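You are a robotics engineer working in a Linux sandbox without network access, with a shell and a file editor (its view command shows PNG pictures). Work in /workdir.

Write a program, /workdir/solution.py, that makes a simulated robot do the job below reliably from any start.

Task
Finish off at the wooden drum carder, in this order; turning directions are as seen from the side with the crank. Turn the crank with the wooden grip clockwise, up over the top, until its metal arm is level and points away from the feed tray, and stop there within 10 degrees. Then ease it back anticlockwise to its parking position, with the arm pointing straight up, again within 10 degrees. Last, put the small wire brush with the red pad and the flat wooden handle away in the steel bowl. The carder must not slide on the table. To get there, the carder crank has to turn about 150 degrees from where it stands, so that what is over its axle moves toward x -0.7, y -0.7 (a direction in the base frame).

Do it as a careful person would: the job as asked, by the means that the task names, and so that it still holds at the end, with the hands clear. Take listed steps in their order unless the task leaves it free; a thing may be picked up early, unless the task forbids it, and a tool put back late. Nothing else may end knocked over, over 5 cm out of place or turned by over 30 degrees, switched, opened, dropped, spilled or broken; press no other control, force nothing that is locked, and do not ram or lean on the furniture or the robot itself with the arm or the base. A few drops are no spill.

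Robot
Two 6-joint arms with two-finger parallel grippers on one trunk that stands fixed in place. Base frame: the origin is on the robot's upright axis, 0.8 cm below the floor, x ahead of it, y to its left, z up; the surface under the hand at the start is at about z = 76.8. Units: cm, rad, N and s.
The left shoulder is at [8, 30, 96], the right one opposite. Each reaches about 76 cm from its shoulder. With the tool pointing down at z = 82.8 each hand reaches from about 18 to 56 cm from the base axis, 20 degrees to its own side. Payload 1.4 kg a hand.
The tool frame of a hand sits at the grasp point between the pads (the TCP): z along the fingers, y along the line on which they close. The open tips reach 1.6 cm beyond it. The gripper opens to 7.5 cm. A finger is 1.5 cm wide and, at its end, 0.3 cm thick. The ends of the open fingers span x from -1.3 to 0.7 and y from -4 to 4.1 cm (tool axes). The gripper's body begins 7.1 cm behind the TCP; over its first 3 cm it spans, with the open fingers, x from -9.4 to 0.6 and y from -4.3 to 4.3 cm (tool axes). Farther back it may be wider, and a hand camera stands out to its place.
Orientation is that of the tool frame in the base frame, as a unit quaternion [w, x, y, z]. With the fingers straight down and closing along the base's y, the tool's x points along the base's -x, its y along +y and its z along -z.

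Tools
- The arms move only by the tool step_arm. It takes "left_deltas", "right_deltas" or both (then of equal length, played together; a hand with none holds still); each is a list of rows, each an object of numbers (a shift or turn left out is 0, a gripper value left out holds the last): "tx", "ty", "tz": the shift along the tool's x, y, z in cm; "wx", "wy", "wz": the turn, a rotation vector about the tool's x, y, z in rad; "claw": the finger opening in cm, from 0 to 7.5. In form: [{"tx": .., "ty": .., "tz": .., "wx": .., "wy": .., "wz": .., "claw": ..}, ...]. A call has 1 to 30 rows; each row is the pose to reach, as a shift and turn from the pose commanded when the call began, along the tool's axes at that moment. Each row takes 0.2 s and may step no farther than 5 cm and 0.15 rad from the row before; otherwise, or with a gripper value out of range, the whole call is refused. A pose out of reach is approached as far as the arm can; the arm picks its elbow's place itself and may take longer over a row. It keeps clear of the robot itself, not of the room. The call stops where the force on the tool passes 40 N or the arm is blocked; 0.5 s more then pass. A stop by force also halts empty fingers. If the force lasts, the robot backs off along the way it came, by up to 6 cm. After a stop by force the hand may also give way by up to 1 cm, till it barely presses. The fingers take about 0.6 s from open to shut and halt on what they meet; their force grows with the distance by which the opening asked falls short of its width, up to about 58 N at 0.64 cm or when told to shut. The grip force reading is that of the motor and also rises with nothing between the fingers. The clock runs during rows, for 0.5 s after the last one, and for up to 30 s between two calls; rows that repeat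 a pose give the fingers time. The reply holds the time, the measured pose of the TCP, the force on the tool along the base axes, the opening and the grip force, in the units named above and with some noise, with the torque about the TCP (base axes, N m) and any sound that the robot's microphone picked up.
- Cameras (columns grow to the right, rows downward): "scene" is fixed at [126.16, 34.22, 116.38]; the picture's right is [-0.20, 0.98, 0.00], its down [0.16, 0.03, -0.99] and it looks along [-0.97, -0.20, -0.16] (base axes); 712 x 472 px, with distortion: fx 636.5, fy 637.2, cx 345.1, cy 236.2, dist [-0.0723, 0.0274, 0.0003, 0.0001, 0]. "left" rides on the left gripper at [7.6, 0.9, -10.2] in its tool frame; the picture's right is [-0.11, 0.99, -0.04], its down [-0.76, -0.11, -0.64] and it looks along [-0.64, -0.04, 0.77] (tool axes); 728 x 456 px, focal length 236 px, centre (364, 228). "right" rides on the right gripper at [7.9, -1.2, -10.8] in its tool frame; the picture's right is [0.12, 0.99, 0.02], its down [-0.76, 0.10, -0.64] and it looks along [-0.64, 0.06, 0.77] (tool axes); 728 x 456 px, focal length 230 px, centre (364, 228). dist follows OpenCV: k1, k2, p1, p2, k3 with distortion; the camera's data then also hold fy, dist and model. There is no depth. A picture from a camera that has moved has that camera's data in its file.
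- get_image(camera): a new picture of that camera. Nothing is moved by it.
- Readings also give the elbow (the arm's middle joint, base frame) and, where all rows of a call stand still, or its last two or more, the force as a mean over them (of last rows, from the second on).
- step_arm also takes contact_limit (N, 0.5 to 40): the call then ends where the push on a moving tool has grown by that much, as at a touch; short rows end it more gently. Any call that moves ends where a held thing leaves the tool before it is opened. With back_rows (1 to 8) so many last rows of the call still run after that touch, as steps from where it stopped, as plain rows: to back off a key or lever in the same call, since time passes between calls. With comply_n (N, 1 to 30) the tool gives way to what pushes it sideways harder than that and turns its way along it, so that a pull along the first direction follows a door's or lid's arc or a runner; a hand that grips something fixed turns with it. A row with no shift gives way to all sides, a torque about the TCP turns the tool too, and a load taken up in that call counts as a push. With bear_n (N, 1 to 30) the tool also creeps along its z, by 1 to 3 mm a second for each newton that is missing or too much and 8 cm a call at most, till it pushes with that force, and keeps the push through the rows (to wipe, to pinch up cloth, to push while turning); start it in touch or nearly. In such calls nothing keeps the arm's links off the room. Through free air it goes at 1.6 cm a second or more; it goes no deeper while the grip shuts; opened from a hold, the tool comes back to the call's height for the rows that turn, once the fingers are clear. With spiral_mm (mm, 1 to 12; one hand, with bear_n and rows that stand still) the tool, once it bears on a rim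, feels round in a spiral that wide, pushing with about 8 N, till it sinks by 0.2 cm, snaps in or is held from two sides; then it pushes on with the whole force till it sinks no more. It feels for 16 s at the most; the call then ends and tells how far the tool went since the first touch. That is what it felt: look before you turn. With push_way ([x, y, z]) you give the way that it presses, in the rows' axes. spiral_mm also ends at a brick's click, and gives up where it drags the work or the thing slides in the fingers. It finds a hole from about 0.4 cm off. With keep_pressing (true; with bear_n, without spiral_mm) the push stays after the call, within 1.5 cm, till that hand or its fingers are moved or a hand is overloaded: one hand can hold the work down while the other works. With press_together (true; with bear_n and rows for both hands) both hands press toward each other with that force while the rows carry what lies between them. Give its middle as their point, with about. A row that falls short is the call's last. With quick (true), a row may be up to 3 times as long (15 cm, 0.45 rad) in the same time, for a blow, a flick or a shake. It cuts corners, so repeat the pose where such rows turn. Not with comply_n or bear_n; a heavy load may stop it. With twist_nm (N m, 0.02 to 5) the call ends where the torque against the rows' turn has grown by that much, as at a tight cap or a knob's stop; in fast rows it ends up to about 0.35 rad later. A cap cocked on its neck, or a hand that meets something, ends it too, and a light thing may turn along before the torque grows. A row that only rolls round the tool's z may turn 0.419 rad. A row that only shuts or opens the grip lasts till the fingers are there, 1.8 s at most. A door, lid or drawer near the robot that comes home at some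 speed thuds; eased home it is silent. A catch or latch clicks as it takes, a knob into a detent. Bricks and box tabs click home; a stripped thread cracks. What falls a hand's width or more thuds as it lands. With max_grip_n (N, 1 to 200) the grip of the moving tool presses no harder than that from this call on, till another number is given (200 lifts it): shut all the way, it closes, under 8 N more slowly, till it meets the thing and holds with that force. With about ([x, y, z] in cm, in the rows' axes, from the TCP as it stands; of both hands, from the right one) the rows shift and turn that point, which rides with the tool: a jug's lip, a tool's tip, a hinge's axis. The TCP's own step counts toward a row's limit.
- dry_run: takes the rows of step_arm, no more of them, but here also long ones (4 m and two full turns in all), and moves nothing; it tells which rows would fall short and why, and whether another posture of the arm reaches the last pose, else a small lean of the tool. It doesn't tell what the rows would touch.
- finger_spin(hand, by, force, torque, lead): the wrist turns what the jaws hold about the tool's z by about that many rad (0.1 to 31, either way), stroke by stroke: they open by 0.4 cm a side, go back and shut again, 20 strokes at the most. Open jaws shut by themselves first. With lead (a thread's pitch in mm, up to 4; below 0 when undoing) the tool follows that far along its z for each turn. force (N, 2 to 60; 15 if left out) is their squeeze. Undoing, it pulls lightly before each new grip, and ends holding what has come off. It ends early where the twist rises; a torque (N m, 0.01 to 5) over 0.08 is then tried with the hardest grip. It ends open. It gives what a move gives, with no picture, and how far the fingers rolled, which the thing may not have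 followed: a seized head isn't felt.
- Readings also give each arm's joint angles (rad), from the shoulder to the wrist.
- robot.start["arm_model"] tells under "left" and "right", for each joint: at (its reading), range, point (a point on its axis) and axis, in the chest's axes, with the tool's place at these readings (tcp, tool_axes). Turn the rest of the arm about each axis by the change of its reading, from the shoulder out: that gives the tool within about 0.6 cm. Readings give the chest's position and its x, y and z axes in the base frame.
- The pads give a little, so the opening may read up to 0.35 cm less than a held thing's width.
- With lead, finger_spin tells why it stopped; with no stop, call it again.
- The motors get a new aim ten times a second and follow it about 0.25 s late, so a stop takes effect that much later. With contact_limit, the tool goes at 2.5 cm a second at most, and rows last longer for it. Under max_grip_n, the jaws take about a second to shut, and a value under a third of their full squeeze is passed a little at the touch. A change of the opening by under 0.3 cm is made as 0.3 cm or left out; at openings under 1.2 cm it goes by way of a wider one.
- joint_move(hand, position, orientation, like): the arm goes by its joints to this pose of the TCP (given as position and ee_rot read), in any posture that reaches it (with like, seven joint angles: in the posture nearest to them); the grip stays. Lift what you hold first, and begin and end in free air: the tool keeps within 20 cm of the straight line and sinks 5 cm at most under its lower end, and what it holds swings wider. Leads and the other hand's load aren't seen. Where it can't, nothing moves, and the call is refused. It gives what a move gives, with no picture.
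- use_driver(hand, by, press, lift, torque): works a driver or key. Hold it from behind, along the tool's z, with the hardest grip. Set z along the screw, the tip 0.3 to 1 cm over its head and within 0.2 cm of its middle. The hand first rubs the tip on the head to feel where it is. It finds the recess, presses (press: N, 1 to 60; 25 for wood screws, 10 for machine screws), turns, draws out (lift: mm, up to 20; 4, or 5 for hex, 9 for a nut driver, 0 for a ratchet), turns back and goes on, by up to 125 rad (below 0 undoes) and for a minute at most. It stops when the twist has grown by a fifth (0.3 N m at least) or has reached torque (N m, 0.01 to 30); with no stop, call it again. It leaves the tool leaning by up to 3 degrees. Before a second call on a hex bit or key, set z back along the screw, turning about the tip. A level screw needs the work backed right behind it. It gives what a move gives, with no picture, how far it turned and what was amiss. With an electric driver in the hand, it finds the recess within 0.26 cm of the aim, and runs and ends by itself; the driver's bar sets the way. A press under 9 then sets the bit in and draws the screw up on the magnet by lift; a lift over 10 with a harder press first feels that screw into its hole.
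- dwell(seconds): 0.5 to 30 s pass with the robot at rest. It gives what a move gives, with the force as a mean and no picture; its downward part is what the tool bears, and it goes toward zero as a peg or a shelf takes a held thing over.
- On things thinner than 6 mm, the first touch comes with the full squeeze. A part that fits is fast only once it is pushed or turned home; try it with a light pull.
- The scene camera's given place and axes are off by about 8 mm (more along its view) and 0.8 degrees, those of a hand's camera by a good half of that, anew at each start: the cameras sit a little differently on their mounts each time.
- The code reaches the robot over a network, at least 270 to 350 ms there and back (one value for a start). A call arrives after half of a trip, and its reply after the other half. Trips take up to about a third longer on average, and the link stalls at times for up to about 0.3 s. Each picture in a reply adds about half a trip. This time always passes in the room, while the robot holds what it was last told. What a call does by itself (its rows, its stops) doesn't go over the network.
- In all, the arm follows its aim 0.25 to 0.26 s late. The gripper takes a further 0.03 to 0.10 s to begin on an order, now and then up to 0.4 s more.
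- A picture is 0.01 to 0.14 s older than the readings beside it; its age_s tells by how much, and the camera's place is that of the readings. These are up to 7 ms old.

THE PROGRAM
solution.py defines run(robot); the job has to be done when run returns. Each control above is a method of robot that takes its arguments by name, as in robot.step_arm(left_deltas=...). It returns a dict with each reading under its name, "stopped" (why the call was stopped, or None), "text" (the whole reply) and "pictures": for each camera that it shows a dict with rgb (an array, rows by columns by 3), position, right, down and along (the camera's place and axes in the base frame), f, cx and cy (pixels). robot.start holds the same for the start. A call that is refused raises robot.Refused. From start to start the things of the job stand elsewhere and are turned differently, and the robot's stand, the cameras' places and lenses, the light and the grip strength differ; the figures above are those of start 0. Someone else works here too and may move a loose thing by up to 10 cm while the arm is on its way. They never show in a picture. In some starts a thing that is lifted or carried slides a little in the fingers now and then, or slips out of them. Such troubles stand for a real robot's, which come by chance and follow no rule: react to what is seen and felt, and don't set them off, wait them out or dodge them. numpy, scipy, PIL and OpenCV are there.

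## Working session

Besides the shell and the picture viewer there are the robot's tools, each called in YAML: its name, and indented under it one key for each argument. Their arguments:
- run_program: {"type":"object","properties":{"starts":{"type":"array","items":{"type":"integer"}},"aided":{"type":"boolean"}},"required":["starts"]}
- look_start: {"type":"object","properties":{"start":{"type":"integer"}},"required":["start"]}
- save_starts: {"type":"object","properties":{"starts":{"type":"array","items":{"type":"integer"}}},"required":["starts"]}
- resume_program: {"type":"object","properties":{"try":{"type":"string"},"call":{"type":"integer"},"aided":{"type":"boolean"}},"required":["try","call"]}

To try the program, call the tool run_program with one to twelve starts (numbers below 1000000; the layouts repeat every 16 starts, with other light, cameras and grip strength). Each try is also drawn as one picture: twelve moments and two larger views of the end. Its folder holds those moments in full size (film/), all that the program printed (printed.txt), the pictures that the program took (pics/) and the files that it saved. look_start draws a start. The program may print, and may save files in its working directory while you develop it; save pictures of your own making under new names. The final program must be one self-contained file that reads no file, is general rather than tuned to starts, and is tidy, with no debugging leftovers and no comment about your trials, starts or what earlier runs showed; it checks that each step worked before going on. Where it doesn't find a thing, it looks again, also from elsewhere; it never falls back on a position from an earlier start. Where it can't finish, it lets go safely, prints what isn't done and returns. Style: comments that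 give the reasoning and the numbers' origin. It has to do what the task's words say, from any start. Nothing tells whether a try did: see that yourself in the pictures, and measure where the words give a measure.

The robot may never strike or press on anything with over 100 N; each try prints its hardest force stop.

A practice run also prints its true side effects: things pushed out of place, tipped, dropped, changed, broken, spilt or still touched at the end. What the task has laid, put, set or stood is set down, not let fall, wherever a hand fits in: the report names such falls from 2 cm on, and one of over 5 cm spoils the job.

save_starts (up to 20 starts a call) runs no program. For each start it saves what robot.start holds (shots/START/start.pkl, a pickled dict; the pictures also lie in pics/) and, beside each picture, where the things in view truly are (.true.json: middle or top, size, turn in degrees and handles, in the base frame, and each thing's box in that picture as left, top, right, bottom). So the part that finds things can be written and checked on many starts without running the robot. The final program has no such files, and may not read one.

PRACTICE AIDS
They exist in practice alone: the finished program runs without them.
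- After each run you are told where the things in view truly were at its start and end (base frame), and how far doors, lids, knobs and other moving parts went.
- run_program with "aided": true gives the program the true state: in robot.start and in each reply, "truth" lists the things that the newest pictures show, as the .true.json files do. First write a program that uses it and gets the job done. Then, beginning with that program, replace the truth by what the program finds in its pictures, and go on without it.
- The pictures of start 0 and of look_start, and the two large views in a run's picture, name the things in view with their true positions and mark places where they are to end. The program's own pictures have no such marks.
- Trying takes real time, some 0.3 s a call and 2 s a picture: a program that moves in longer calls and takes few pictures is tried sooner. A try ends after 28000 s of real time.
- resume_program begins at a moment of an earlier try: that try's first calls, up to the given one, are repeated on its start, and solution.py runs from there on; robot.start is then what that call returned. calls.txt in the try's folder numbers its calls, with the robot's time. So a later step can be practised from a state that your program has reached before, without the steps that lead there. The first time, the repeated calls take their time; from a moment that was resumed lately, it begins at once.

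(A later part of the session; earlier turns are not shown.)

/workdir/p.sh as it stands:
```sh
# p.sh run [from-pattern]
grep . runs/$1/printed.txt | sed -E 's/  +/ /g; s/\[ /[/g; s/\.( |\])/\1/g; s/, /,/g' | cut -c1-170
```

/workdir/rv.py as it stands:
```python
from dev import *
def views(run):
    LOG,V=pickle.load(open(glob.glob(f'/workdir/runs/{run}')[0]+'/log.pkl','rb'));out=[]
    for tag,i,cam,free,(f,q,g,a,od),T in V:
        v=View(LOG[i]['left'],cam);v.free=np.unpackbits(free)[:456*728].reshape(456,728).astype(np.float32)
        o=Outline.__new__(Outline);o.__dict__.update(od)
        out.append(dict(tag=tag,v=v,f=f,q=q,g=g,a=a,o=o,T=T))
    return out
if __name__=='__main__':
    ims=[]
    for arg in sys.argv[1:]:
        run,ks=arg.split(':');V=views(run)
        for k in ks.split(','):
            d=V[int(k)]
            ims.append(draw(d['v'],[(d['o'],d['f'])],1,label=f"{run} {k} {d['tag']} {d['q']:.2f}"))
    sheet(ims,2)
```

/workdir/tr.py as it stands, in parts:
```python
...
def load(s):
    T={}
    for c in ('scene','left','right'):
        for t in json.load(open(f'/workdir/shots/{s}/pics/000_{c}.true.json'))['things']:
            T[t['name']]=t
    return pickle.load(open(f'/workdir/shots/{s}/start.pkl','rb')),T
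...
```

run_program:
  starts: [100,101,102,103,104,105,106,107,108,109,110,111]

```text
start 100: the program ran to its end; ended at 200 s after 108 calls; force stops 0; side effects: none; picture: runs/016_start100/film.png
truly, at the start (base frame, cm): carder crank middle [62.2, -13.4, 91.6], turned to -100.0 degrees (shut 0.0, open 360.0); wire flick brush middle [38.3, -3.3, 78.1], turned -134.0 degrees; steel mixing bowl middle [55.3, 13.1, 81.5], turned -141.0 degrees; doffer pin middle [38.5, -48.8, 77.7], turned -31.0 degrees; white packing brush middle [49.0, -40.8, 79.5], turned -58.0 degrees; carding drum middle [70.8, -24.7, 90.3], turned to -100.0 degrees (shut 0.0, open 360.0); wooden crank grip middle [61.7, -5.7, 94.5], turned to -0.0 degrees (shut 0.0, open 360.0); flat screwdriver middle [15.8, -60.7, 78.3], turned -48.0 degrees; drum carder middle [81.1, -15.4, 88.5], turned -134.0 degrees
truly, at the end (base frame, cm): carder crank middle [60.6, -15.1, 92.9], turned to -37.4 degrees (shut 0.0, open 360.0); wire flick brush middle [55.3, 8.3, 84.6], turned 89.0 degrees; steel mixing bowl middle [55.4, 13.1, 81.5], turned -143.0 degrees; doffer pin middle [38.5, -48.8, 77.7], turned -31.0 degrees; flat screwdriver middle [15.8, -60.7, 78.3], turned -48.0 degrees; wooden crank grip middle [56.3, -11.3, 98.8], turned to -65.7 degrees (shut 0.0, open 360.0); white packing brush middle [49.0, -40.8, 79.5], turned -58.0 degrees
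truly, parts that move: carder crank turns from 0 (shut) to 360 (open) degrees: -100 at the start, -100.3 to 49.5 on the way, -37.4 at the end; carding drum turns from 0 (shut) to 360 (open) degrees: -100 at the start, -100.3 to 49.5 on the way, -37.4 at the end; wooden crank grip turns from 0 (shut) to 360 (open) degrees: -0 at the start, -150.1 to -0 on the way, -65.7 at the end; small carding roller turns from 0 (shut) to 360 (open) degrees: 26.8 at the start, -13.3 to 26.9 on the way, 10 at the end
Done: turning the crank level.
Done: parking the crank.
Done: putting the brush in the bowl.

start 101: the program ran to its end; ended at 210 s after 126 calls; force stops 0; side effects: none; picture: runs/016_start101/film.png
truly, at the start (base frame, cm): carder crank middle [56.5, -21.4, 90.6], turned to -100.0 degrees (shut 0.0, open 360.0); wire flick brush middle [33.1, -9.3, 77.1], turned -137.0 degrees; steel mixing bowl middle [51.8, 5.2, 80.5], turned -154.0 degrees; wooden crank grip middle [56.9, -13.8, 93.5], turned to -0.0 degrees (shut 0.0, open 360.0); white packing brush middle [39.9, -47.7, 78.5], turned -49.0 degrees; carding drum middle [63.8, -33.6, 89.3], turned to -100.0 degrees (shut 0.0, open 360.0); idler pulley middle [65.2, -50.4, 89.3], turned to 95.9 degrees (shut 0.0, open 360.0); drum carder middle [75.1, -25.5, 87.5], turned -141.0 degrees; small carding roller middle [78.3, -27.0, 90.3], turned to 26.8 degrees (shut 0.0, open 360.0); flat screwdriver middle [9.9, -62.3, 77.3], turned -107.0 degrees
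truly, at the end (base frame, cm): carder crank middle [54.7, -22.9, 91.9], turned to -38.6 degrees (shut 0.0, open 360.0); wire flick brush middle [55.0, 8.5, 83.5], turned -134.0 degrees; steel mixing bowl middle [51.9, 5.1, 80.5], turned -153.0 degrees; doffer pin middle [27.7, -61.5, 76.6], turned -32.0 degrees; white packing brush middle [39.9, -47.7, 78.5], turned -49.0 degrees; flat screwdriver middle [9.9, -62.3, 77.3], turned -107.0 degrees; wooden crank grip middle [51.0, -18.6, 97.8], turned to -64.0 degrees (shut 0.0, open 360.0); carding drum middle [63.7, -33.6, 89.4], turned to -38.6 degrees (shut 0.0, open 360.0)
truly, parts that move: carder crank turns from 0 (shut) to 360 (open) degrees: -100 at the start, -100 to 49.7 on the way, -38.6 at the end; wooden crank grip turns from 0 (shut) to 360 (open) degrees: -0 at the start, -150.5 to -0 on the way, -64 at the end; carding drum turns from 0 (shut) to 360 (open) degrees: -100 at the start, -100 to 49.7 on the way, -38.6 at the end; idler pulley turns from 0 (shut) to 360 (open) degrees: 95.9 at the start, -47.7 to 95.9 on the way, 37 at the end; small carding roller turns from 0 (shut) to 360 (open) degrees: 26.8 at the start, -13.3 to 26.8 on the way, 10.4 at the end
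Done: turning the crank level.
Done: parking the crank.
Done: putting the brush in the bowl.

start 102: the program ran to its end; ended at 191 s after 107 calls; force stops 0; side effects: none; picture: runs/016_start102/film.png
truly, at the start (base frame, cm): carder crank middle [62.9, -10.4, 90.6], turned to -100.0 degrees (shut 0.0, open 360.0); wire flick brush middle [39.7, 0.9, 77.1], turned -133.0 degrees; steel mixing bowl middle [56.3, 17.3, 80.5], turned -150.0 degrees; white packing brush middle [47.2, -37.9, 78.6], turned -85.0 degrees; doffer pin middle [28.3, -43.4, 76.6], turned -73.0 degrees; carding drum middle [70.6, -22.4, 89.3], turned to -100.0 degrees (shut 0.0, open 360.0); wooden crank grip middle [63.1, -2.8, 93.5], turned to -0.0 degrees (shut 0.0, open 360.0); flat screwdriver middle [11.7, -52.7, 77.3], turned -38.0 degrees
truly, at the end (base frame, cm): carder crank middle [61.2, -11.9, 91.9], turned to -38.0 degrees (shut 0.0, open 360.0); wire flick brush middle [58.8, 21.5, 83.6], turned -121.0 degrees; steel mixing bowl middle [56.3, 17.3, 80.5], turned -150.0 degrees; doffer pin middle [28.3, -43.4, 76.6], turned -73.0 degrees; flat screwdriver middle [11.7, -52.7, 77.3], turned -38.0 degrees; white packing brush middle [47.2, -37.9, 78.6], turned -85.0 degrees; wooden crank grip middle [57.3, -7.8, 97.8], turned to -64.4 degrees (shut 0.0, open 360.0); kitchen scale tare button middle [28.6, -83.2, 77.7], slid to -0.0 (shut 0.0, open 0.2)
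truly, parts that move: carder crank turns from 0 (shut) to 360 (open) degrees: -100 at the start, -100 to 48.8 on the way, -38 at the end; carding drum turns from 0 (shut) to 360 (open) degrees: -100 at the start, -100 to 48.8 on the way, -38 at the end; wooden crank grip turns from 0 (shut) to 360 (open) degrees: -0 at the start, -149 to -0 on the way, -64.4 at the end; kitchen scale tare button slides from 0 (shut) to 2 (open) mm: -0 at the start, -0 to -0 on the way, -0 at the end; small carding roller turns from 0 (shut) to 360 (open) degrees: 26.8 at the start, -13.1 to 26.8 on the way, 10.2 at the end
Done: turning the crank level.
Done: parking the crank.
Done: putting the brush in the bowl.

start 103: the program ran to its end; ended at 184 s after 102 calls; force stops 0; side effects: none; picture: runs/016_start103/film.png
truly, at the start (base frame, cm): carder crank middle [65.7, -13.6, 90.5], turned to -100.0 degrees (shut 0.0, open 360.0); wire flick brush middle [41.3, 0.5, 77.0], turned -131.0 degrees; steel mixing bowl middle [60.5, 13.7, 80.4], turned -130.0 degrees; doffer pin middle [28.4, -49.1, 76.6], turned -111.0 degrees; white packing brush middle [50.8, -39.0, 78.4], turned -39.0 degrees; carding drum middle [73.0, -25.8, 89.2], turned to -100.0 degrees (shut 0.0, open 360.0); wooden crank grip middle [66.1, -6.0, 93.4], turned to -0.0 degrees (shut 0.0, open 360.0); idler pulley middle [74.4, -42.6, 89.2], turned to 95.9 degrees (shut 0.0, open 360.0); flat screwdriver middle [12.8, -56.1, 77.1], turned -119.0 degrees
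truly, at the end (base frame, cm): carder crank middle [63.9, -15.1, 91.8], turned to -37.8 degrees (shut 0.0, open 360.0); wire flick brush middle [63.0, 17.7, 83.5], turned -123.0 degrees; steel mixing bowl middle [60.4, 13.7, 80.4], turned -130.0 degrees; doffer pin middle [28.4, -49.1, 76.6], turned -111.0 degrees; flat screwdriver middle [12.8, -56.1, 77.1], turned -119.0 degrees; wooden crank grip middle [60.1, -10.8, 97.7], turned to -62.9 degrees (shut 0.0, open 360.0); white packing brush middle [50.8, -39.0, 78.4], turned -39.0 degrees
truly, parts that move: carder crank turns from 0 (shut) to 360 (open) degrees: -100 at the start, -100 to 48.7 on the way, -37.8 at the end; carding drum turns from 0 (shut) to 360 (open) degrees: -100 at the start, -100 to 48.7 on the way, -37.8 at the end; wooden crank grip turns from 0 (shut) to 360 (open) degrees: -0 at the start, -148.5 to -0 on the way, -62.9 at the end; idler pulley turns from 0 (shut) to 360 (open) degrees: 95.9 at the start, -46.7 to 95.9 on the way, 36.3 at the end; small carding roller turns from 0 (shut) to 360 (open) degrees: 26.8 at the start, -13.1 to 26.8 on the way, 10.1 at the end
Done: turning the crank level.
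Done: parking the crank.
Done: putting the brush in the bowl.

start 104: the program ran to its end; ended at 186 s after 107 calls; force stops 0; side effects: none; picture: runs/016_start104/film.png
truly, at the start (base frame, cm): carder crank middle [58.2, -26.5, 90.5], turned to -100.0 degrees (shut 0.0, open 360.0); wire flick brush middle [34.4, -14.0, 77.1], turned -136.0 degrees; steel mixing bowl middle [51.6, 1.0, 80.4], turned -149.0 degrees; wooden crank grip middle [58.6, -18.8, 93.5], turned to -0.0 degrees (shut 0.0, open 360.0); carding drum middle [65.5, -38.7, 89.2], turned to -100.0 degrees (shut 0.0, open 360.0); white packing brush middle [42.8, -52.4, 78.5], turned -42.0 degrees; doffer pin middle [20.7, -57.2, 76.7], turned -55.0 degrees; drum carder middle [76.8, -30.6, 87.5], turned -141.0 degrees; idler pulley middle [66.9, -55.5, 89.2], turned to 95.9 degrees (shut 0.0, open 360.0); small carding roller middle [80.0, -32.1, 90.3], turned to 26.8 degrees (shut 0.0, open 360.0)
truly, at the end (base frame, cm): carder crank middle [56.4, -28.0, 91.8], turned to -37.6 degrees (shut 0.0, open 360.0); wire flick brush middle [55.2, 4.2, 83.5], turned -137.0 degrees; steel mixing bowl middle [51.6, 0.9, 80.4], turned -148.0 degrees; doffer pin middle [20.7, -57.2, 76.7], turned -55.0 degrees; white packing brush middle [42.8, -52.4, 78.5], turned -42.0 degrees; wooden crank grip middle [52.6, -23.7, 97.7], turned to -64.4 degrees (shut 0.0, open 360.0); flat screwdriver middle [4.9, -72.4, 77.3], turned -87.0 degrees; carding drum middle [65.4, -38.7, 89.3], turned to -37.6 degrees (shut 0.0, open 360.0)
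truly, parts that move: carder crank turns from 0 (shut) to 360 (open) degrees: -100 at the start, -100.1 to 49.9 on the way, -37.6 at the end; wooden crank grip turns from 0 (shut) to 360 (open) degrees: -0 at the start, -149.3 to -0 on the way, -64.4 at the end; carding drum turns from 0 (shut) to 360 (open) degrees: -100 at the start, -100.1 to 49.9 on the way, -37.6 at the end; idler pulley turns from 0 (shut) to 360 (open) degrees: 95.9 at the start, -47.9 to 96 on the way, 36 at the end; small carding roller turns from 0 (shut) to 360 (open) degrees: 26.8 at the start, -13.4 to 26.9 on the way, 10.1 at the end
Done: turning the crank level.
Done: parking the crank.
Done: putting the brush in the bowl.

start 105: the program ran to its end; ended at 182 s after 104 calls; force stops 0; side effects: none; picture: runs/016_start105/film.png
truly, at the start (base frame, cm): carder crank middle [63.9, -8.7, 91.5], turned to -100.0 degrees (shut 0.0, open 360.0); wire flick brush middle [39.4, -0.2, 78.0], turned -121.0 degrees; steel mixing bowl middle [54.8, 16.5, 81.4], turned -121.0 degrees; doffer pin middle [34.5, -45.0, 77.5], turned -32.0 degrees; white packing brush middle [52.0, -36.5, 79.5], turned -38.0 degrees; carding drum middle [73.0, -19.6, 90.2], turned to -100.0 degrees (shut 0.0, open 360.0); flat screwdriver middle [19.7, -57.2, 78.3], turned -17.0 degrees; wooden crank grip middle [63.0, -1.1, 94.4], turned to -0.0 degrees (shut 0.0, open 360.0)
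truly, at the end (base frame, cm): carder crank middle [62.3, -10.5, 92.8], turned to -38.0 degrees (shut 0.0, open 360.0); wire flick brush middle [57.1, 20.5, 84.5], turned -119.0 degrees; steel mixing bowl middle [54.8, 16.4, 81.4], turned -120.0 degrees; doffer pin middle [34.5, -45.0, 77.5], turned -32.0 degrees; flat screwdriver middle [19.7, -57.2, 78.3], turned -17.0 degrees; wooden crank grip middle [57.9, -6.9, 98.7], turned to -64.3 degrees (shut 0.0, open 360.0); white packing brush middle [52.0, -36.5, 79.5], turned -38.0 degrees
truly, parts that move: carder crank turns from 0 (shut) to 360 (open) degrees: -100 at the start, -100.6 to 49.5 on the way, -38 at the end; carding drum turns from 0 (shut) to 360 (open) degrees: -100 at the start, -100.6 to 49.5 on the way, -38 at the end; wooden crank grip turns from 0 (shut) to 360 (open) degrees: -0 at the start, -150.9 to -0 on the way, -64.3 at the end; small carding roller turns from 0 (shut) to 360 (open) degrees: 26.8 at the start, -13.3 to 27 on the way, 10.2 at the end
Done: turning the crank level.
Done: parking the crank.
Done: putting the brush in the bowl.

start 106: the program ran to its end; ended at 188 s after 111 calls; force stops 0; side effects: none; picture: runs/016_start106/film.png
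truly, at the start (base frame, cm): carder crank middle [60.7, -13.1, 90.6], turned to -100.0 degrees (shut 0.0, open 360.0); wire flick brush middle [35.8, -4.8, 77.2], turned -128.0 degrees; steel mixing bowl middle [51.2, 11.8, 80.5], turned -148.0 degrees; white packing brush middle [50.9, -42.4, 78.6], turned -19.0 degrees; doffer pin middle [41.1, -57.4, 76.8], turned -1.0 degrees; carding drum middle [70.1, -23.8, 89.3], turned to -100.0 degrees (shut 0.0, open 360.0); wooden crank grip middle [59.7, -5.5, 93.6], turned to -0.0 degrees (shut 0.0, open 360.0); drum carder middle [79.8, -13.8, 87.6], turned -130.0 degrees
truly, at the end (base frame, cm): carder crank middle [59.3, -14.8, 91.9], turned to -39.1 degrees (shut 0.0, open 360.0); wire flick brush middle [53.5, 15.4, 83.6], turned -122.0 degrees; steel mixing bowl middle [51.1, 11.5, 80.5], turned -144.0 degrees; doffer pin middle [41.1, -57.4, 76.8], turned -1.0 degrees; wooden crank grip middle [54.9, -11.2, 97.9], turned to -64.3 degrees (shut 0.0, open 360.0); flat screwdriver middle [16.8, -73.4, 77.3], turned -80.0 degrees; white packing brush middle [50.9, -42.4, 78.6], turned -19.0 degrees
truly, parts that move: carder crank turns from 0 (shut) to 360 (open) degrees: -100 at the start, -100.7 to 48.5 on the way, -39.1 at the end; carding drum turns from 0 (shut) to 360 (open) degrees: -100 at the start, -100.7 to 48.5 on the way, -39.1 at the end; wooden crank grip turns from 0 (shut) to 360 (open) degrees: -0 at the start, -150.2 to -0 on the way, -64.3 at the end; small carding roller turns from 0 (shut) to 360 (open) degrees: 26.8 at the start, -13 to 27 on the way, 10.5 at the end
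Done: turning the crank level.
Done: parking the crank.
Done: putting the brush in the bowl.

start 107: the program ran to its end; ended at 283 s after 162 calls; force stops 0; side effects: none; picture: runs/016_start107/film.png
truly, at the start (base frame, cm): carder crank middle [64.7, 2.0, 90.0], turned to -100.0 degrees (shut 0.0, open 360.0); wire flick brush middle [39.8, 9.1, 76.6], turned -125.0 degrees; steel mixing bowl middle [53.6, 27.5, 79.9], turned -138.0 degrees; doffer pin middle [40.9, -33.1, 76.1], turned -43.0 degrees; white packing brush middle [55.3, -26.9, 78.0], turned -37.0 degrees; wooden crank grip middle [63.5, 9.6, 93.0], turned to -0.0 degrees (shut 0.0, open 360.0); flat screwdriver middle [23.8, -58.8, 76.8], turned -10.0 degrees; idler pulley middle [79.3, -24.6, 88.7], turned to 95.9 degrees (shut 0.0, open 360.0); carding drum middle [74.4, -8.4, 88.7], turned to -100.0 degrees (shut 0.0, open 360.0)
truly, at the end (base frame, cm): carder crank middle [63.3, 0.2, 91.3], turned to -37.8 degrees (shut 0.0, open 360.0); wire flick brush middle [54.8, 32.0, 83.0], turned -105.0 degrees; steel mixing bowl middle [53.6, 27.4, 79.9], turned -137.0 degrees; flat screwdriver middle [23.8, -58.8, 76.8], turned -10.0 degrees; doffer pin middle [40.9, -33.1, 76.1], turned -43.0 degrees; wooden crank grip middle [58.7, 3.6, 97.2], turned to -63.4 degrees (shut 0.0, open 360.0); sponge middle [8.5, -77.6, 90.6]; kitchen scale tare button middle [43.8, -75.8, 77.1], slid to -0.0 (shut 0.0, open 0.2); white packing brush middle [55.3, -26.9, 78.0], turned -37.0 degrees
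truly, parts that move: carder crank turns from 0 (shut) to 360 (open) degrees: -100 at the start, -100.6 to 48.9 on the way, -37.8 at the end; wooden crank grip turns from 0 (shut) to 360 (open) degrees: -0 at the start, -149.9 to -0 on the way, -63.4 at the end; idler pulley turns from 0 (shut) to 360 (open) degrees: 95.9 at the start, -46.9 to 96.5 on the way, 36.2 at the end; carding drum turns from 0 (shut) to 360 (open) degrees: -100 at the start, -100.6 to 48.9 on the way, -37.8 at the end; kitchen scale tare button slides from 0 (shut) to 2 (open) mm: -0 at the start, -0 to -0 on the way, -0 at the end; small carding roller turns from 0 (shut) to 360 (open) degrees: 26.8 at the start, -13.1 to 27 on the way, 10.1 at the end
Done: turning the crank level.
Done: parking the crank.
Backing off: the left arm was stopped (stopped in row 5 (left hand): the held thing left the tool; the commanded pose is now the measured one).
Backing off: the brush slipped from the fingers.
Done: putting the brush in the bowl.

start 108: the program ran to its end; ended at 215 s after 118 calls; force stops 0; side effects: none; picture: runs/016_start108/film.png
truly, at the start (base frame, cm): carder crank middle [62.7, -12.8, 90.7], turned to -100.0 degrees (shut 0.0, open 360.0); wire flick brush middle [37.4, -1.8, 77.3], turned -129.0 degrees; steel mixing bowl middle [55.7, 14.3, 80.6], turned -132.0 degrees; doffer pin middle [29.0, -54.5, 76.8], turned -111.0 degrees; white packing brush middle [49.4, -41.2, 78.7], turned -63.0 degrees; carding drum middle [70.9, -24.4, 89.4], turned to -100.0 degrees (shut 0.0, open 360.0); wooden crank grip middle [62.5, -5.2, 93.7], turned to -0.0 degrees (shut 0.0, open 360.0); idler pulley middle [73.6, -41.1, 89.4], turned to 95.9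 degrees (shut 0.0, open 360.0); flat screwdriver middle [13.3, -57.5, 77.5], turned -53.0 degrees; drum carder middle [81.6, -15.5, 87.7], turned -136.0 degrees
truly, at the end (base frame, cm): carder crank middle [61.1, -14.4, 92.0], turned to -38.0 degrees (shut 0.0, open 360.0); wire flick brush middle [58.0, 18.1, 83.7], turned -121.0 degrees; steel mixing bowl middle [55.6, 14.2, 80.6], turned -129.0 degrees; doffer pin middle [29.0, -54.5, 76.8], turned -111.0 degrees; flat screwdriver middle [13.3, -57.5, 77.5], turned -53.0 degrees; wooden crank grip middle [57.0, -10.4, 97.9], turned to -64.2 degrees (shut 0.0, open 360.0); white packing brush middle [49.4, -41.2, 78.7], turned -63.0 degrees
truly, parts that move: carder crank turns from 0 (shut) to 360 (open) degrees: -100 at the start, -100.4 to 48.5 on the way, -38 at the end; carding drum turns from 0 (shut) to 360 (open) degrees: -100 at the start, -100.4 to 48.5 on the way, -38 at the end; wooden crank grip turns from 0 (shut) to 360 (open) degrees: -0 at the start, -149 to -0 on the way, -64.2 at the end; idler pulley turns from 0 (shut) to 360 (open) degrees: 95.9 at the start, -46.5 to 96.3 on the way, 36.4 at the end; small carding roller turns from 0 (shut) to 360 (open) degrees: 26.8 at the start, -13 to 26.9 on the way, 10.2 at the end
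Done: turning the crank level.
Done: parking the crank.
Done: putting the brush in the bowl.

start 109: the program ran to its end; ended at 232 s after 128 calls; force stops 0; side effects: none; picture: runs/016_start109/film.png
truly, at the start (base frame, cm): carder crank middle [61.6, -9.0, 91.7], turned to -100.0 degrees (shut 0.0, open 360.0); wire flick brush middle [36.6, -1.0, 78.2], turned -146.0 degrees; steel mixing bowl middle [52.1, 15.6, 81.6], turned -137.0 degrees; doffer pin middle [35.9, -52.5, 77.7], turned -92.0 degrees; white packing brush middle [50.8, -39.0, 79.7], turned -65.0 degrees; carding drum middle [71.3, -19.4, 90.4], turned to -100.0 degrees (shut 0.0, open 360.0); wooden crank grip middle [60.3, -1.5, 94.6], turned to -0.0 degrees (shut 0.0, open 360.0); flat screwdriver middle [23.4, -62.6, 78.4], turned -74.0 degrees
truly, at the end (base frame, cm): carder crank middle [60.2, -10.8, 93.0], turned to -39.1 degrees (shut 0.0, open 360.0); wire flick brush middle [54.5, 19.5, 84.7], turned -122.0 degrees; steel mixing bowl middle [52.1, 15.6, 81.6], turned -136.0 degrees; doffer pin middle [35.9, -52.5, 77.7], turned -92.0 degrees; flat screwdriver middle [23.4, -62.6, 78.4], turned -74.0 degrees; wooden crank grip middle [55.7, -7.4, 98.9], turned to -62.9 degrees (shut 0.0, open 360.0); white packing brush middle [50.8, -39.0, 79.7], turned -65.0 degrees
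truly, parts that move: carder crank turns from 0 (shut) to 360 (open) degrees: -100 at the start, -100.1 to 48.4 on the way, -39.1 at the end; carding drum turns from 0 (shut) to 360 (open) degrees: -100 at the start, -100.1 to 48.4 on the way, -39.1 at the end; wooden crank grip turns from 0 (shut) to 360 (open) degrees: -0 at the start, -148.4 to -0 on the way, -62.9 at the end; small carding roller turns from 0 (shut) to 360 (open) degrees: 26.8 at the start, -13 to 26.8 on the way, 10.5 at the end
Done: turning the crank level.
Done: parking the crank.
Backing off: the left arm was stopped (stopped in row 5 (left hand): the held thing left the tool; the commanded pose is now the measured one).
Done: putting the brush in the bowl.

start 110: the program ran to its end; ended at 216 s after 120 calls; force stops 0; side effects: none; picture: runs/016_start110/film.png
truly, at the start (base frame, cm): carder crank middle [62.5, -16.2, 91.7], turned to -100.0 degrees (shut 0.0, open 360.0); wire flick brush middle [38.0, -5.4, 78.3], turned -148.0 degrees; steel mixing bowl middle [55.2, 10.8, 81.6], turned -144.0 degrees; white packing brush middle [50.0, -43.9, 79.7], turned -24.0 degrees; doffer pin middle [39.3, -54.6, 77.8], turned -7.0 degrees; carding drum middle [71.1, -27.6, 90.4], turned to -100.0 degrees (shut 0.0, open 360.0); wooden crank grip middle [62.1, -8.6, 94.7], turned to -0.0 degrees (shut 0.0, open 360.0); drum carder middle [81.5, -18.3, 88.7], turned -134.0 degrees
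truly, at the end (base frame, cm): carder crank middle [60.9, -17.9, 93.0], turned to -38.5 degrees (shut 0.0, open 360.0); wire flick brush middle [54.9, 6.0, 84.8], turned 87.0 degrees; steel mixing bowl middle [55.1, 10.8, 81.6], turned -146.0 degrees; doffer pin middle [39.3, -54.6, 77.8], turned -7.0 degrees; wooden crank grip middle [56.8, -14.0, 98.9], turned to -63.5 degrees (shut 0.0, open 360.0); white packing brush middle [50.0, -43.9, 79.7], turned -24.0 degrees; flat screwdriver middle [17.9, -73.6, 78.6], turned -85.0 degrees
truly, parts that move: carder crank turns from 0 (shut) to 360 (open) degrees: -100 at the start, -100.6 to 49.5 on the way, -38.5 at the end; carding drum turns from 0 (shut) to 360 (open) degrees: -100 at the start, -100.6 to 49.5 on the way, -38.5 at the end; wooden crank grip turns from 0 (shut) to 360 (open) degrees: -0 at the start, -150 to -0 on the way, -63.5 at the end; small carding roller turns from 0 (shut) to 360 (open) degrees: 26.8 at the start, -13.3 to 27 on the way, 10.3 at the end
Done: turning the crank level.
Done: parking the crank.
Done: putting the brush in the bowl.

start 111: the program ran to its end; ended at 217 s after 114 calls; force stops 0; side effects: none; picture: runs/016_start111/film.png
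truly, at the start (base frame, cm): carder crank middle [67.5, -5.0, 90.8], turned to -100.0 degrees (shut 0.0, open 360.0); wire flick brush middle [42.3, 3.6, 77.4], turned -122.0 degrees; steel mixing bowl middle [58.9, 19.4, 80.7], turned -126.0 degrees; doffer pin middle [38.7, -40.0, 77.0], turned -21.0 degrees; white packing brush middle [55.0, -33.2, 78.8], turned -42.0 degrees; flat screwdriver middle [21.2, -55.0, 77.7], turned -91.0 degrees; wooden crank grip middle [66.7, 2.6, 93.8], turned to -0.0 degrees (shut 0.0, open 360.0); carding drum middle [76.6, -15.9, 89.5], turned to -100.0 degrees (shut 0.0, open 360.0)
truly, at the end (base frame, cm): carder crank middle [66.0, -6.7, 92.1], turned to -38.4 degrees (shut 0.0, open 360.0); wire flick brush middle [60.3, 23.4, 84.0], turned -103.0 degrees; steel mixing bowl middle [58.9, 19.1, 80.7], turned -121.0 degrees; flat screwdriver middle [21.2, -55.0, 77.7], turned -91.0 degrees; doffer pin middle [38.7, -40.0, 77.0], turned -21.0 degrees; wooden crank grip middle [61.6, -3.0, 98.1], turned to -62.6 degrees (shut 0.0, open 360.0); sponge middle [7.1, -81.4, 91.5]; white packing brush middle [55.0, -33.2, 78.8], turned -42.0 degrees
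truly, parts that move: carder crank turns from 0 (shut) to 360 (open) degrees: -100 at the start, -100.1 to 49.6 on the way, -38.4 at the end; wooden crank grip turns from 0 (shut) to 360 (open) degrees: -0 at the start, -150 to -0 on the way, -62.6 at the end; carding drum turns from 0 (shut) to 360 (open) degrees: -100 at the start, -100.1 to 49.6 on the way, -38.4 at the end; small carding roller turns from 0 (shut) to 360 (open) degrees: 26.8 at the start, -13.3 to 26.8 on the way, 10.3 at the end
Done: turning the crank level.
Done: parking the crank.
Done: putting the brush in the bowl.
```

View /workdir/runs/016_start107/film.png

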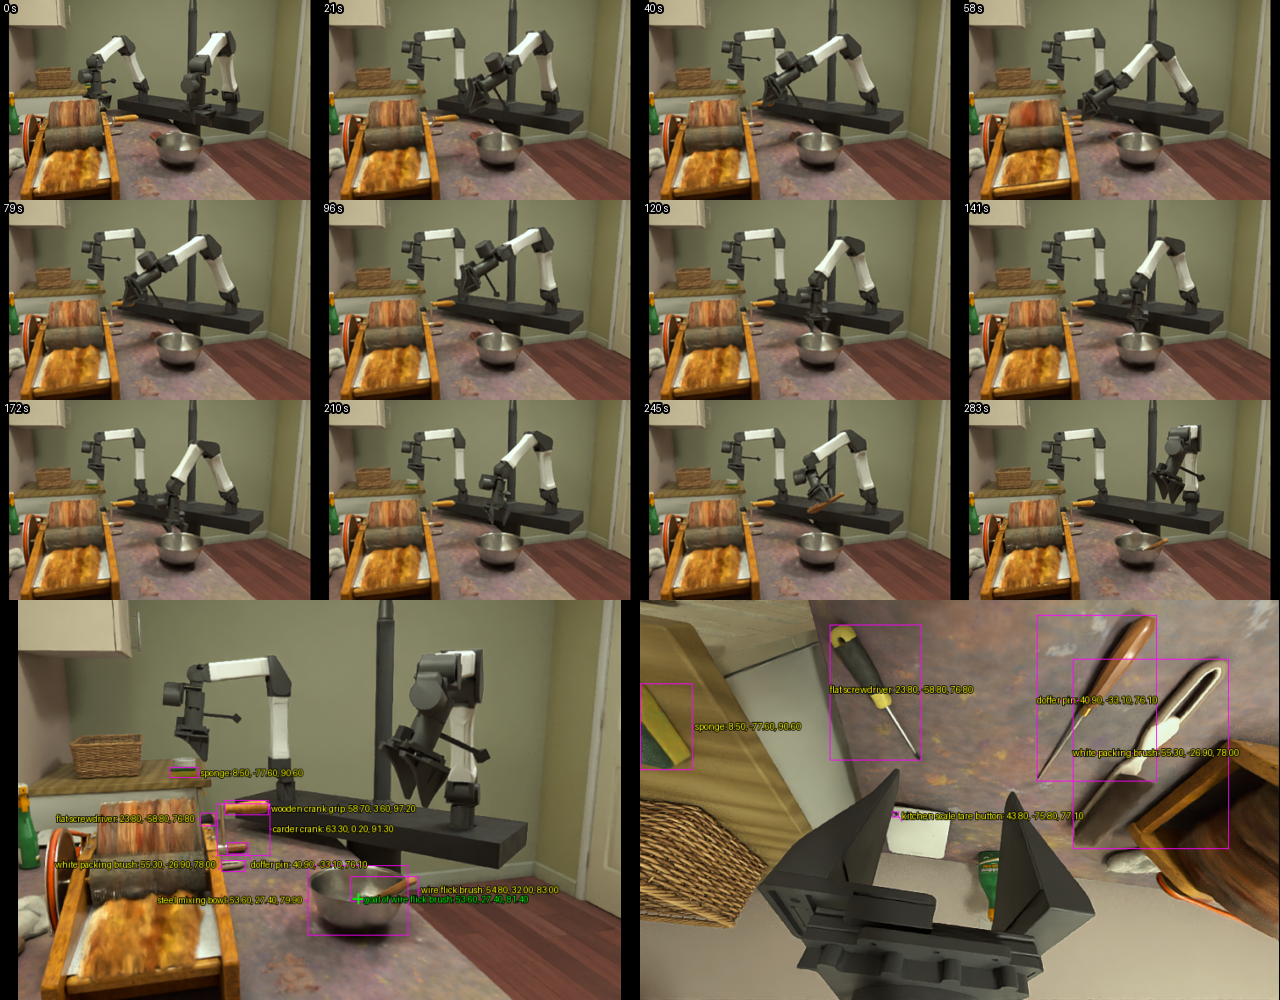

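```bash
cd /workdir && cp solution.py solution_016.py && cat runs/016_start107/printed.txt; sed -n 55,165p runs/016_start107/calls.txt | cut -c1-120 | head -70; cat t18.py; cat t17.py
```

```text
Done: turning the crank level.
Done: parking the crank.
Backing off: the left arm was stopped (stopped in row 5 (left hand): the held thing left the tool; the commanded pose is now the measured one).
Backing off: the brush slipped from the fingers.
Done: putting the brush in the bowl.
55 95.7 s step_arm
56 96.0 s get_image
57 99.5 s step_arm
58 99.8 s get_image
59 105.2 s step_arm
60 109.8 s step_arm
61 110.2 s get_image
62 112.8 s step_arm
63 113.2 s get_image
64 116.5 s step_arm
65 116.8 s get_image
66 119.6 s step_arm
67 119.9 s get_image
68 122.0 s step_arm
69 123.4 s step_arm
70 124.5 s step_arm
71 125.5 s step_arm
72 126.6 s step_arm
73 127.6 s step_arm
74 128.6 s step_arm
75 129.7 s step_arm
76 130.7 s step_arm
77 131.8 s step_arm
78 132.8 s step_arm
79 133.9 s step_arm
80 134.2 s get_image
81 137.2 s step_arm
82 139.3 s step_arm
83 141.4 s step_arm
84 143.5 s step_arm
85 146.1 s step_arm
86 148.3 s step_arm
87 152.7 s step_arm
88 153.0 s get_image
89 158.5 s step_arm
90 163.2 s step_arm
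91 163.5 s get_image
92 166.2 s step_arm
93 166.5 s get_image
94 168.7 s step_arm
95 170.1 s step_arm
96 171.1 s step_arm
97 172.2 s step_arm
98 173.2 s step_arm
99 174.3 s step_arm
100 175.3 s step_arm
101 176.3 s step_arm
102 177.4 s step_arm
103 178.4 s step_arm
104 179.5 s step_arm
105 180.5 s step_arm
106 180.8 s get_image
107 183.9 s step_arm
108 186.0 s step_arm
109 187.9 s step_arm
110 190.2 s step_arm
111 192.8 s step_arm
112 195.0 s step_arm
113 199.3 s step_arm
114 199.6 s get_image
115 205.0 s step_arm
116 209.6 s step_arm
117 209.9 s get_image
118 212.6 s step_arm
119 213.0 s get_image
120 215.1 s step_arm
121 216.5 s step_arm
122 217.6 s step_arm
123 218.6 s step_arm
124 219.6 s step_arm
from rv import *
for r,k in (('011_start47',31),('010_start47',63),('013_start33',59)):
    V=views(r);d=V[k];v=d['v'];area=V[k-1]['g'];bowl=d['g']
    F=[(*IN_BOWL.find(v,bowl,3),IN_BOWL)]+[(*l.find(v,area,24),l) for l in LYING+LEANING]
    print(r,[(round(float(f[1]),2),round(float(np.linalg.norm((inv(bowl)@f[0]@f[2].brush@pose((7,0,0)))[:2,3])))) for f in F])
from rv import *
from multiprocessing import Pool
def job(r):
    out=[];V=views(r)
    for k,d in enumerate(V):
        if d['tag']!='brush search' and d['tag']!='brush survey' or d['a'][0]!=3: continue
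        v=d['v'];t=d['T']['wire flick brush']['tilt'];area=V[k-1]['g'];bowl=d['g']
        F=[(*IN_BOWL.find(v,bowl,3),IN_BOWL)]+[(*l.find(v,area,24),l) for l in LYING+LEANING]
        out.append([t]+[f[1] for f in F]+[np.linalg.norm((inv(bowl)@f[0]@f[2].brush@pose((7,0,0)))[:2,3]) for f in F])
        if len(out)>3: break
    return out
R=[x[5:] for x in sorted(glob.glob('runs/01[134]*'))]
a=np.concatenate([x for x in Pool(2).map(job,R) if x]);np.set_printoptions(precision=2,suppress=True,linewidth=200)
t=a[:,0]
for nm,m in (('flat',t<10),('in',(t>20)&(t<160)),('down',t>160)):
    print(nm,m.sum(),'min',a[m,1:7].min(0),'max',a[m,1:7].max(0),'best',np.bincount(a[m,1:7].argmax(1)),'dist',np.sort(a[m,7:][np.arange(m.sum()),a[m,1:7].argmax(1)])[[0,-2,-1]])
```

```bash
cd /workdir && for s in 76 77 78; do echo == $s; sh p.sh 015_start$s | sed -n '/LEANED/,$p' | grep -v -E 'File|\^|return|Traceback' | head -34; done; cat rv.py
```

```text
== 76
LEANED 38.09631918660771 TRUE [47.7,3.8,83.6] -124.0 37
Backing off: test.
c99 #21 bowl search s26 q=0.75 vis=1.00 [57.9 14.4 79.5][81 1 -1] TRUE [56.4,15.1,80.6] -131.0 0
c99 #22 bowl search s26 q=0.34 vis=0.59 [76.6 -2.9 80.5][19 -0 0] TRUE [56.4,15.1,80.6] -131.0 0
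c99 #23 brush search s3 q=0.22 vis=1.00 [52.9 14 82.7][-33 41 -7] TRUE [47.7,3.8,83.6] -124.0 37
c99 #24 brush search s24 q=0.41 vis=1.00 [56.9 0.3 77.1][14 0 1] TRUE [47.7,3.8,83.6] -124.0 37
c99 #25 back search s24 q=0.45 vis=1.00 [53.9 0.9 78.6][-171 -5 -0] TRUE [47.7,3.8,83.6] -124.0 37
c99 #26 brush search s24 q=0.77 vis=1.00 [49 3.3 82.6][-126 37 4] TRUE [47.7,3.8,83.6] -124.0 37
c100 grip 5.5 -> 5.51 TRUE [47.7,3.8,83.6] -124.0 37
c100 plan_picking [-2.8 -0.2 1.7][180 0 174]
c102 #27 brush see_brush s2 q=0.84 vis=0.62 [48.4 3.8 82.2][-124 36 -0] TRUE [47.7,3.8,83.6] -124.0 37
c102 #28 brush see_brush s12.5 q=0.84 vis=0.62 [48.4 3.8 82.2][-124 36 -0] TRUE [47.7,3.8,83.6] -124.0 37
c104 #29 brush see_brush s2 q=0.80 vis=1.00 [48.3 4.1 82 ][-124 35 0] TRUE [47.7,3.8,83.6] -124.0 37
c104 #30 brush see_brush s12.5 q=0.80 vis=1.00 [48.3 4.1 82 ][-124 35 0] TRUE [47.7,3.8,83.6] -124.0 37
 try: _run(rec)
 persist(robot,tidying.put_away,tidying.back_off,12)
 self.pick()
 arm.touch_down(self.brush @ grasp,2.8,1.5)
TypeError: <lambda>() takes 4 positional arguments but 5 were given
END [202.6,116] TRUE [47.7,3.8,83.6] -124.0 37 TRUE [56.4,15.1,80.6] -131.0 0
== 77
LEANED 42.55361430059767 TRUE [43.9,6.6,84.9] -141.0 41
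Backing off: test.
c102 #21 bowl search s26 q=0.69 vis=0.94 [53.1 17.1 81.2][-115 0 1] TRUE [52.9,16.6,81.6] -136.0 0
c102 #22 bowl search s26 q=0.45 vis=0.49 [76.7 3.5 81.3][153 -0 0] TRUE [52.9,16.6,81.6] -136.0 0
c102 #23 brush search s3 q=0.14 vis=1.00 [56 13.1 84.1][-180 32 -1] TRUE [43.9,6.6,84.9] -141.0 41
c102 #24 brush search s24 q=0.44 vis=0.86 [58.8 3.9 78.2][5 1 1] TRUE [43.9,6.6,84.9] -141.0 41
c102 #25 back search s24 q=0.48 vis=0.93 [54.6 3.8 79.6][5 -6 -0] TRUE [43.9,6.6,84.9] -141.0 41
c102 #26 brush search s24 q=0.82 vis=0.96 [44.7 6.2 83.9][-145 37 3] TRUE [43.9,6.6,84.9] -141.0 41
c103 grip 5.5 -> 5.5 TRUE [43.9,6.6,84.9] -141.0 41
c103 plan_picking [-0.4 -0 1.7][-0 -8 180]
c105 #27 brush see_brush s2 q=0.65 vis=0.30 [42.8 5.8 84 ][-142 33 0] TRUE [43.9,6.6,84.9] -141.0 41
c105 #28 brush see_brush s12.5 q=0.65 vis=0.29 [42.8 5.8 84 ][-142 33 0] TRUE [43.9,6.6,84.9] -141.0 41
c105 plan_picking [-2.8 0 1.7][180 0 180]
c108 #29 brush see_brush s2 q=0.84 vis=0.75 [43.6 7 84.1][-140 38 1] TRUE [43.9,6.6,84.9] -141.0 41
c108 #30 brush see_brush s12.5 q=0.84 vis=0.75 [43.6 7 84.2][-140 38 0] TRUE [43.9,6.6,84.9] -141.0 41
c110 #31 brush see_brush s2 q=0.77 vis=1.00 [43.4 7.2 84.5][-139 39 -0] TRUE [43.9,6.6,84.9] -141.0 41
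c110 #32 brush see_brush s12.5 q=0.77 vis=1.00 [43.4 7.2 84.5][-139 39 -0] TRUE [43.9,6.6,84.9] -141.0 41
 try: _run(rec)
 persist(robot,tidying.put_away,tidying.back_off,12)
 self.pick()
 arm.touch_down(self.brush @ grasp,2.8,1.5)
TypeError: <lambda>() takes 4 positional arguments but 5 were given
END [207.1,122] TRUE [43.9,6.4,83.3] -141.0 29 TRUE [53.7,17.4,82.4] -135.0 18
== 78
from dev import *
def views(run):
    LOG,V=pickle.load(open(glob.glob(f'/workdir/runs/{run}')[0]+'/log.pkl','rb'));out=[]
    for tag,i,cam,free,(f,q,g,a,od),T in V:
        v=View(LOG[i]['left'],cam);v.free=np.unpackbits(free)[:456*728].reshape(456,728).astype(np.float32)
        o=Outline.__new__(Outline);o.__dict__.update(od)
        out.append(dict(tag=tag,v=v,f=f,q=q,g=g,a=a,o=o,T=T))
    return out
if __name__=='__main__':
    ims=[]
    for arg in sys.argv[1:]:
        run,ks=arg.split(':');V=views(run)
        for k in ks.split(','):
            d=V[int(k)]
            ims.append(draw(d['v'],[(d['o'],d['f'])],1,label=f"{run} {k} {d['tag']} {d['q']:.2f}"))
    sheet(ims,2)
```

```bash
cd /workdir && ls runs/015_start77/film runs/015_start78 && python3 - <<'E'
import pickle
for s in (76,77):
    c=pickle.load(open(f'runs/015_start{s}/calls.pkl','rb'))
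    for x in c[-14:]: print(x['time_s'],x['left_position'],x['left_ft_force'])
E
sh p.sh 015_start77 | tail -12;  sh p.sh 015_start78 | tail -22
```

```text
runs/015_start77/film:
00_0s.png
01_21s.png
02_32s.png
03_52s.png
04_72s.png
05_82s.png
06_100s.png
07_111s.png
08_133s.png
09_158s.png
10_181s.png
11_207s.png

runs/015_start78:
calls.pkl
calls.txt
film
film.png
log.pkl
pics
printed.txt
solution.py
187.9 [49.71, 5.68, 89.16] [-3.3, 4.2, -0.1]
None None None
190.5 [49.38, 5.89, 88.27] [1.9, -3.3, 0.2]
191.9 [49.44, 6.03, 86.63] [0.2, -0.7, 1.2]
193.0 [49.45, 5.99, 86.45] [-1.7, -0.4, 1.4]
194.1 [49.47, 5.99, 86.0] [0.7, -2.8, 1.6]
195.1 [49.43, 6.01, 85.63] [-4.5, 4.2, 1.1]
196.2 [49.49, 5.95, 85.32] [-0.9, 0.6, 1.6]
197.3 [49.51, 5.92, 84.88] [-1.2, 0.1, 2.0]
198.3 [49.49, 5.93, 84.45] [-0.5, 0.0, 1.5]
199.4 [49.52, 5.89, 84.07] [-0.8, -0.9, 1.7]
200.5 [49.54, 5.9, 83.69] [-0.4, -0.5, 1.4]
201.6 [49.48, 5.96, 83.24] [-1.2, -0.1, 1.8]
202.6 [49.45, 5.94, 82.82] [-0.5, 0.1, 2.5]
193.3 [45.96, 8.42, 90.7] [-2.9, 1.9, 0.8]
None None None
195.7 [45.8, 8.7, 90.6] [-4.9, 4.2, -0.7]
197.1 [46.11, 8.63, 89.31] [1.1, -3.3, 0.9]
198.1 [46.12, 8.58, 89.08] [-0.1, -0.7, 1.0]
199.1 [46.09, 8.62, 88.59] [-3.8, 3.7, 1.0]
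200.1 [46.17, 8.58, 88.2] [-1.0, -1.0, 3.0]
201.1 [46.15, 8.56, 87.95] [-0.4, -0.5, 2.9]
202.1 [46.2, 8.54, 87.87] [-0.2, -0.7, 3.4]
203.1 [46.19, 8.57, 87.46] [-0.5, -0.9, 3.1]
204.0 [46.24, 8.48, 87.11] [-0.1, -0.3, 2.8]
205.1 [46.16, 8.54, 86.4] [2.2, -3.7, 1.9]
206.1 [46.13, 8.55, 85.99] [0.5, -0.9, 2.6]
207.1 [46.17, 8.55, 85.64] [-0.4, -0.6, 2.9]
 return step()
 File "solution.py",line 1075,in put_away
 self.pick()
 ~~~~~~~~~^^
 File "solution.py",line 957,in pick
 arm.touch_down(self.brush @ grasp,2.8,1.5)
 ~~~~~~~~~~~~~~^^^^^^^^^^^^^^^^^^^^^^^^^^^^^^
 File "solution.py",line 1149,in new
 r=old(s,*a,**k);print(f'c{NOW[1]}',name,say(s,r,*a));return r
 ~~~^^^^^^^^
TypeError: <lambda>() takes 4 positional arguments but 5 were given
END [207.1,122] TRUE [43.9,6.4,83.3] -141.0 29 TRUE [53.7,17.4,82.4] -135.0 18
c112 see_bowl there PIV -1
c112 aim [2.2 3.8 6.6][-120 30 10] grasp [-2.9 0 1.7][180 0 180]
c113 bring PIV 1
c114 #33 bowl see_bowl s12.5 q=0.27 vis=0.35 [60.8 1.4 81 ][5 -0 0] TRUE [55.2,10.8,81.6] -144.0 0
c114 #34 bowl see_bowl s12.5 q=0.32 vis=0.32 [60.2 4.5 81.1][22 0 -0] TRUE [55.2,10.8,81.6] -144.0 0
c114 see_bowl hidden PIV 1
c115 bring PIV 1
c116 #35 bowl see_bowl s12.5 q=0.29 vis=0.39 [54.8 10.6 81.6][131 0 -0] TRUE [55.2,10.8,81.6] -144.0 0
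c116 #36 bowl see_bowl s12.5 q=0.76 vis=0.41 [54.6 11.2 81.1][-26 -0 0] TRUE [55.2,10.8,81.6] -144.0 0
c116 see_bowl there PIV 1
c117 bring PIV 1
c118 #37 bowl see_bowl s12.5 q=0.29 vis=0.48 [54.9 10.7 81.4][-62 -0 0] TRUE [55.2,10.8,81.6] -144.0 0
c118 #38 bowl see_bowl s12.5 q=0.78 vis=0.48 [54.6 11.3 81.1][0 0 1] TRUE [55.2,10.8,81.6] -144.0 0
c118 see_bowl there PIV 1
c130 touch_down True [0.46 0.04 0.58] TRUE [57.4,14.3,85.0] -119.0 34 TRUE [55.3,10.7,81.7] -143.0 0
c131 grip 4.32 -> 4.32 TRUE [57.6,14.7,84.7] -120.0 36
c133 grip 7.5 -> 7.5 TRUE [57.6,14.7,84.7] -120.0 36
c135 #39 bowl search s26 q=0.75 vis=1.00 [55.3 10.6 81 ][91 1 -1] TRUE [55.3,10.7,81.6] -143.0 0
c135 #40 bowl search s26 q=0.70 vis=0.99 [55.8 10.3 80.7][85 2 -1] TRUE [55.3,10.7,81.6] -143.0 0
c135 #41 brush search s3 q=0.81 vis=1.00 [57.4 14.8 84.5][-120 36 5] TRUE [57.6,14.7,84.7] -120.0 36
Done: putting the brush in the bowl.
END [240.7,135] TRUE [57.6,14.7,84.7] -120.0 36 TRUE [55.3,10.7,81.6] -143.0 0
```

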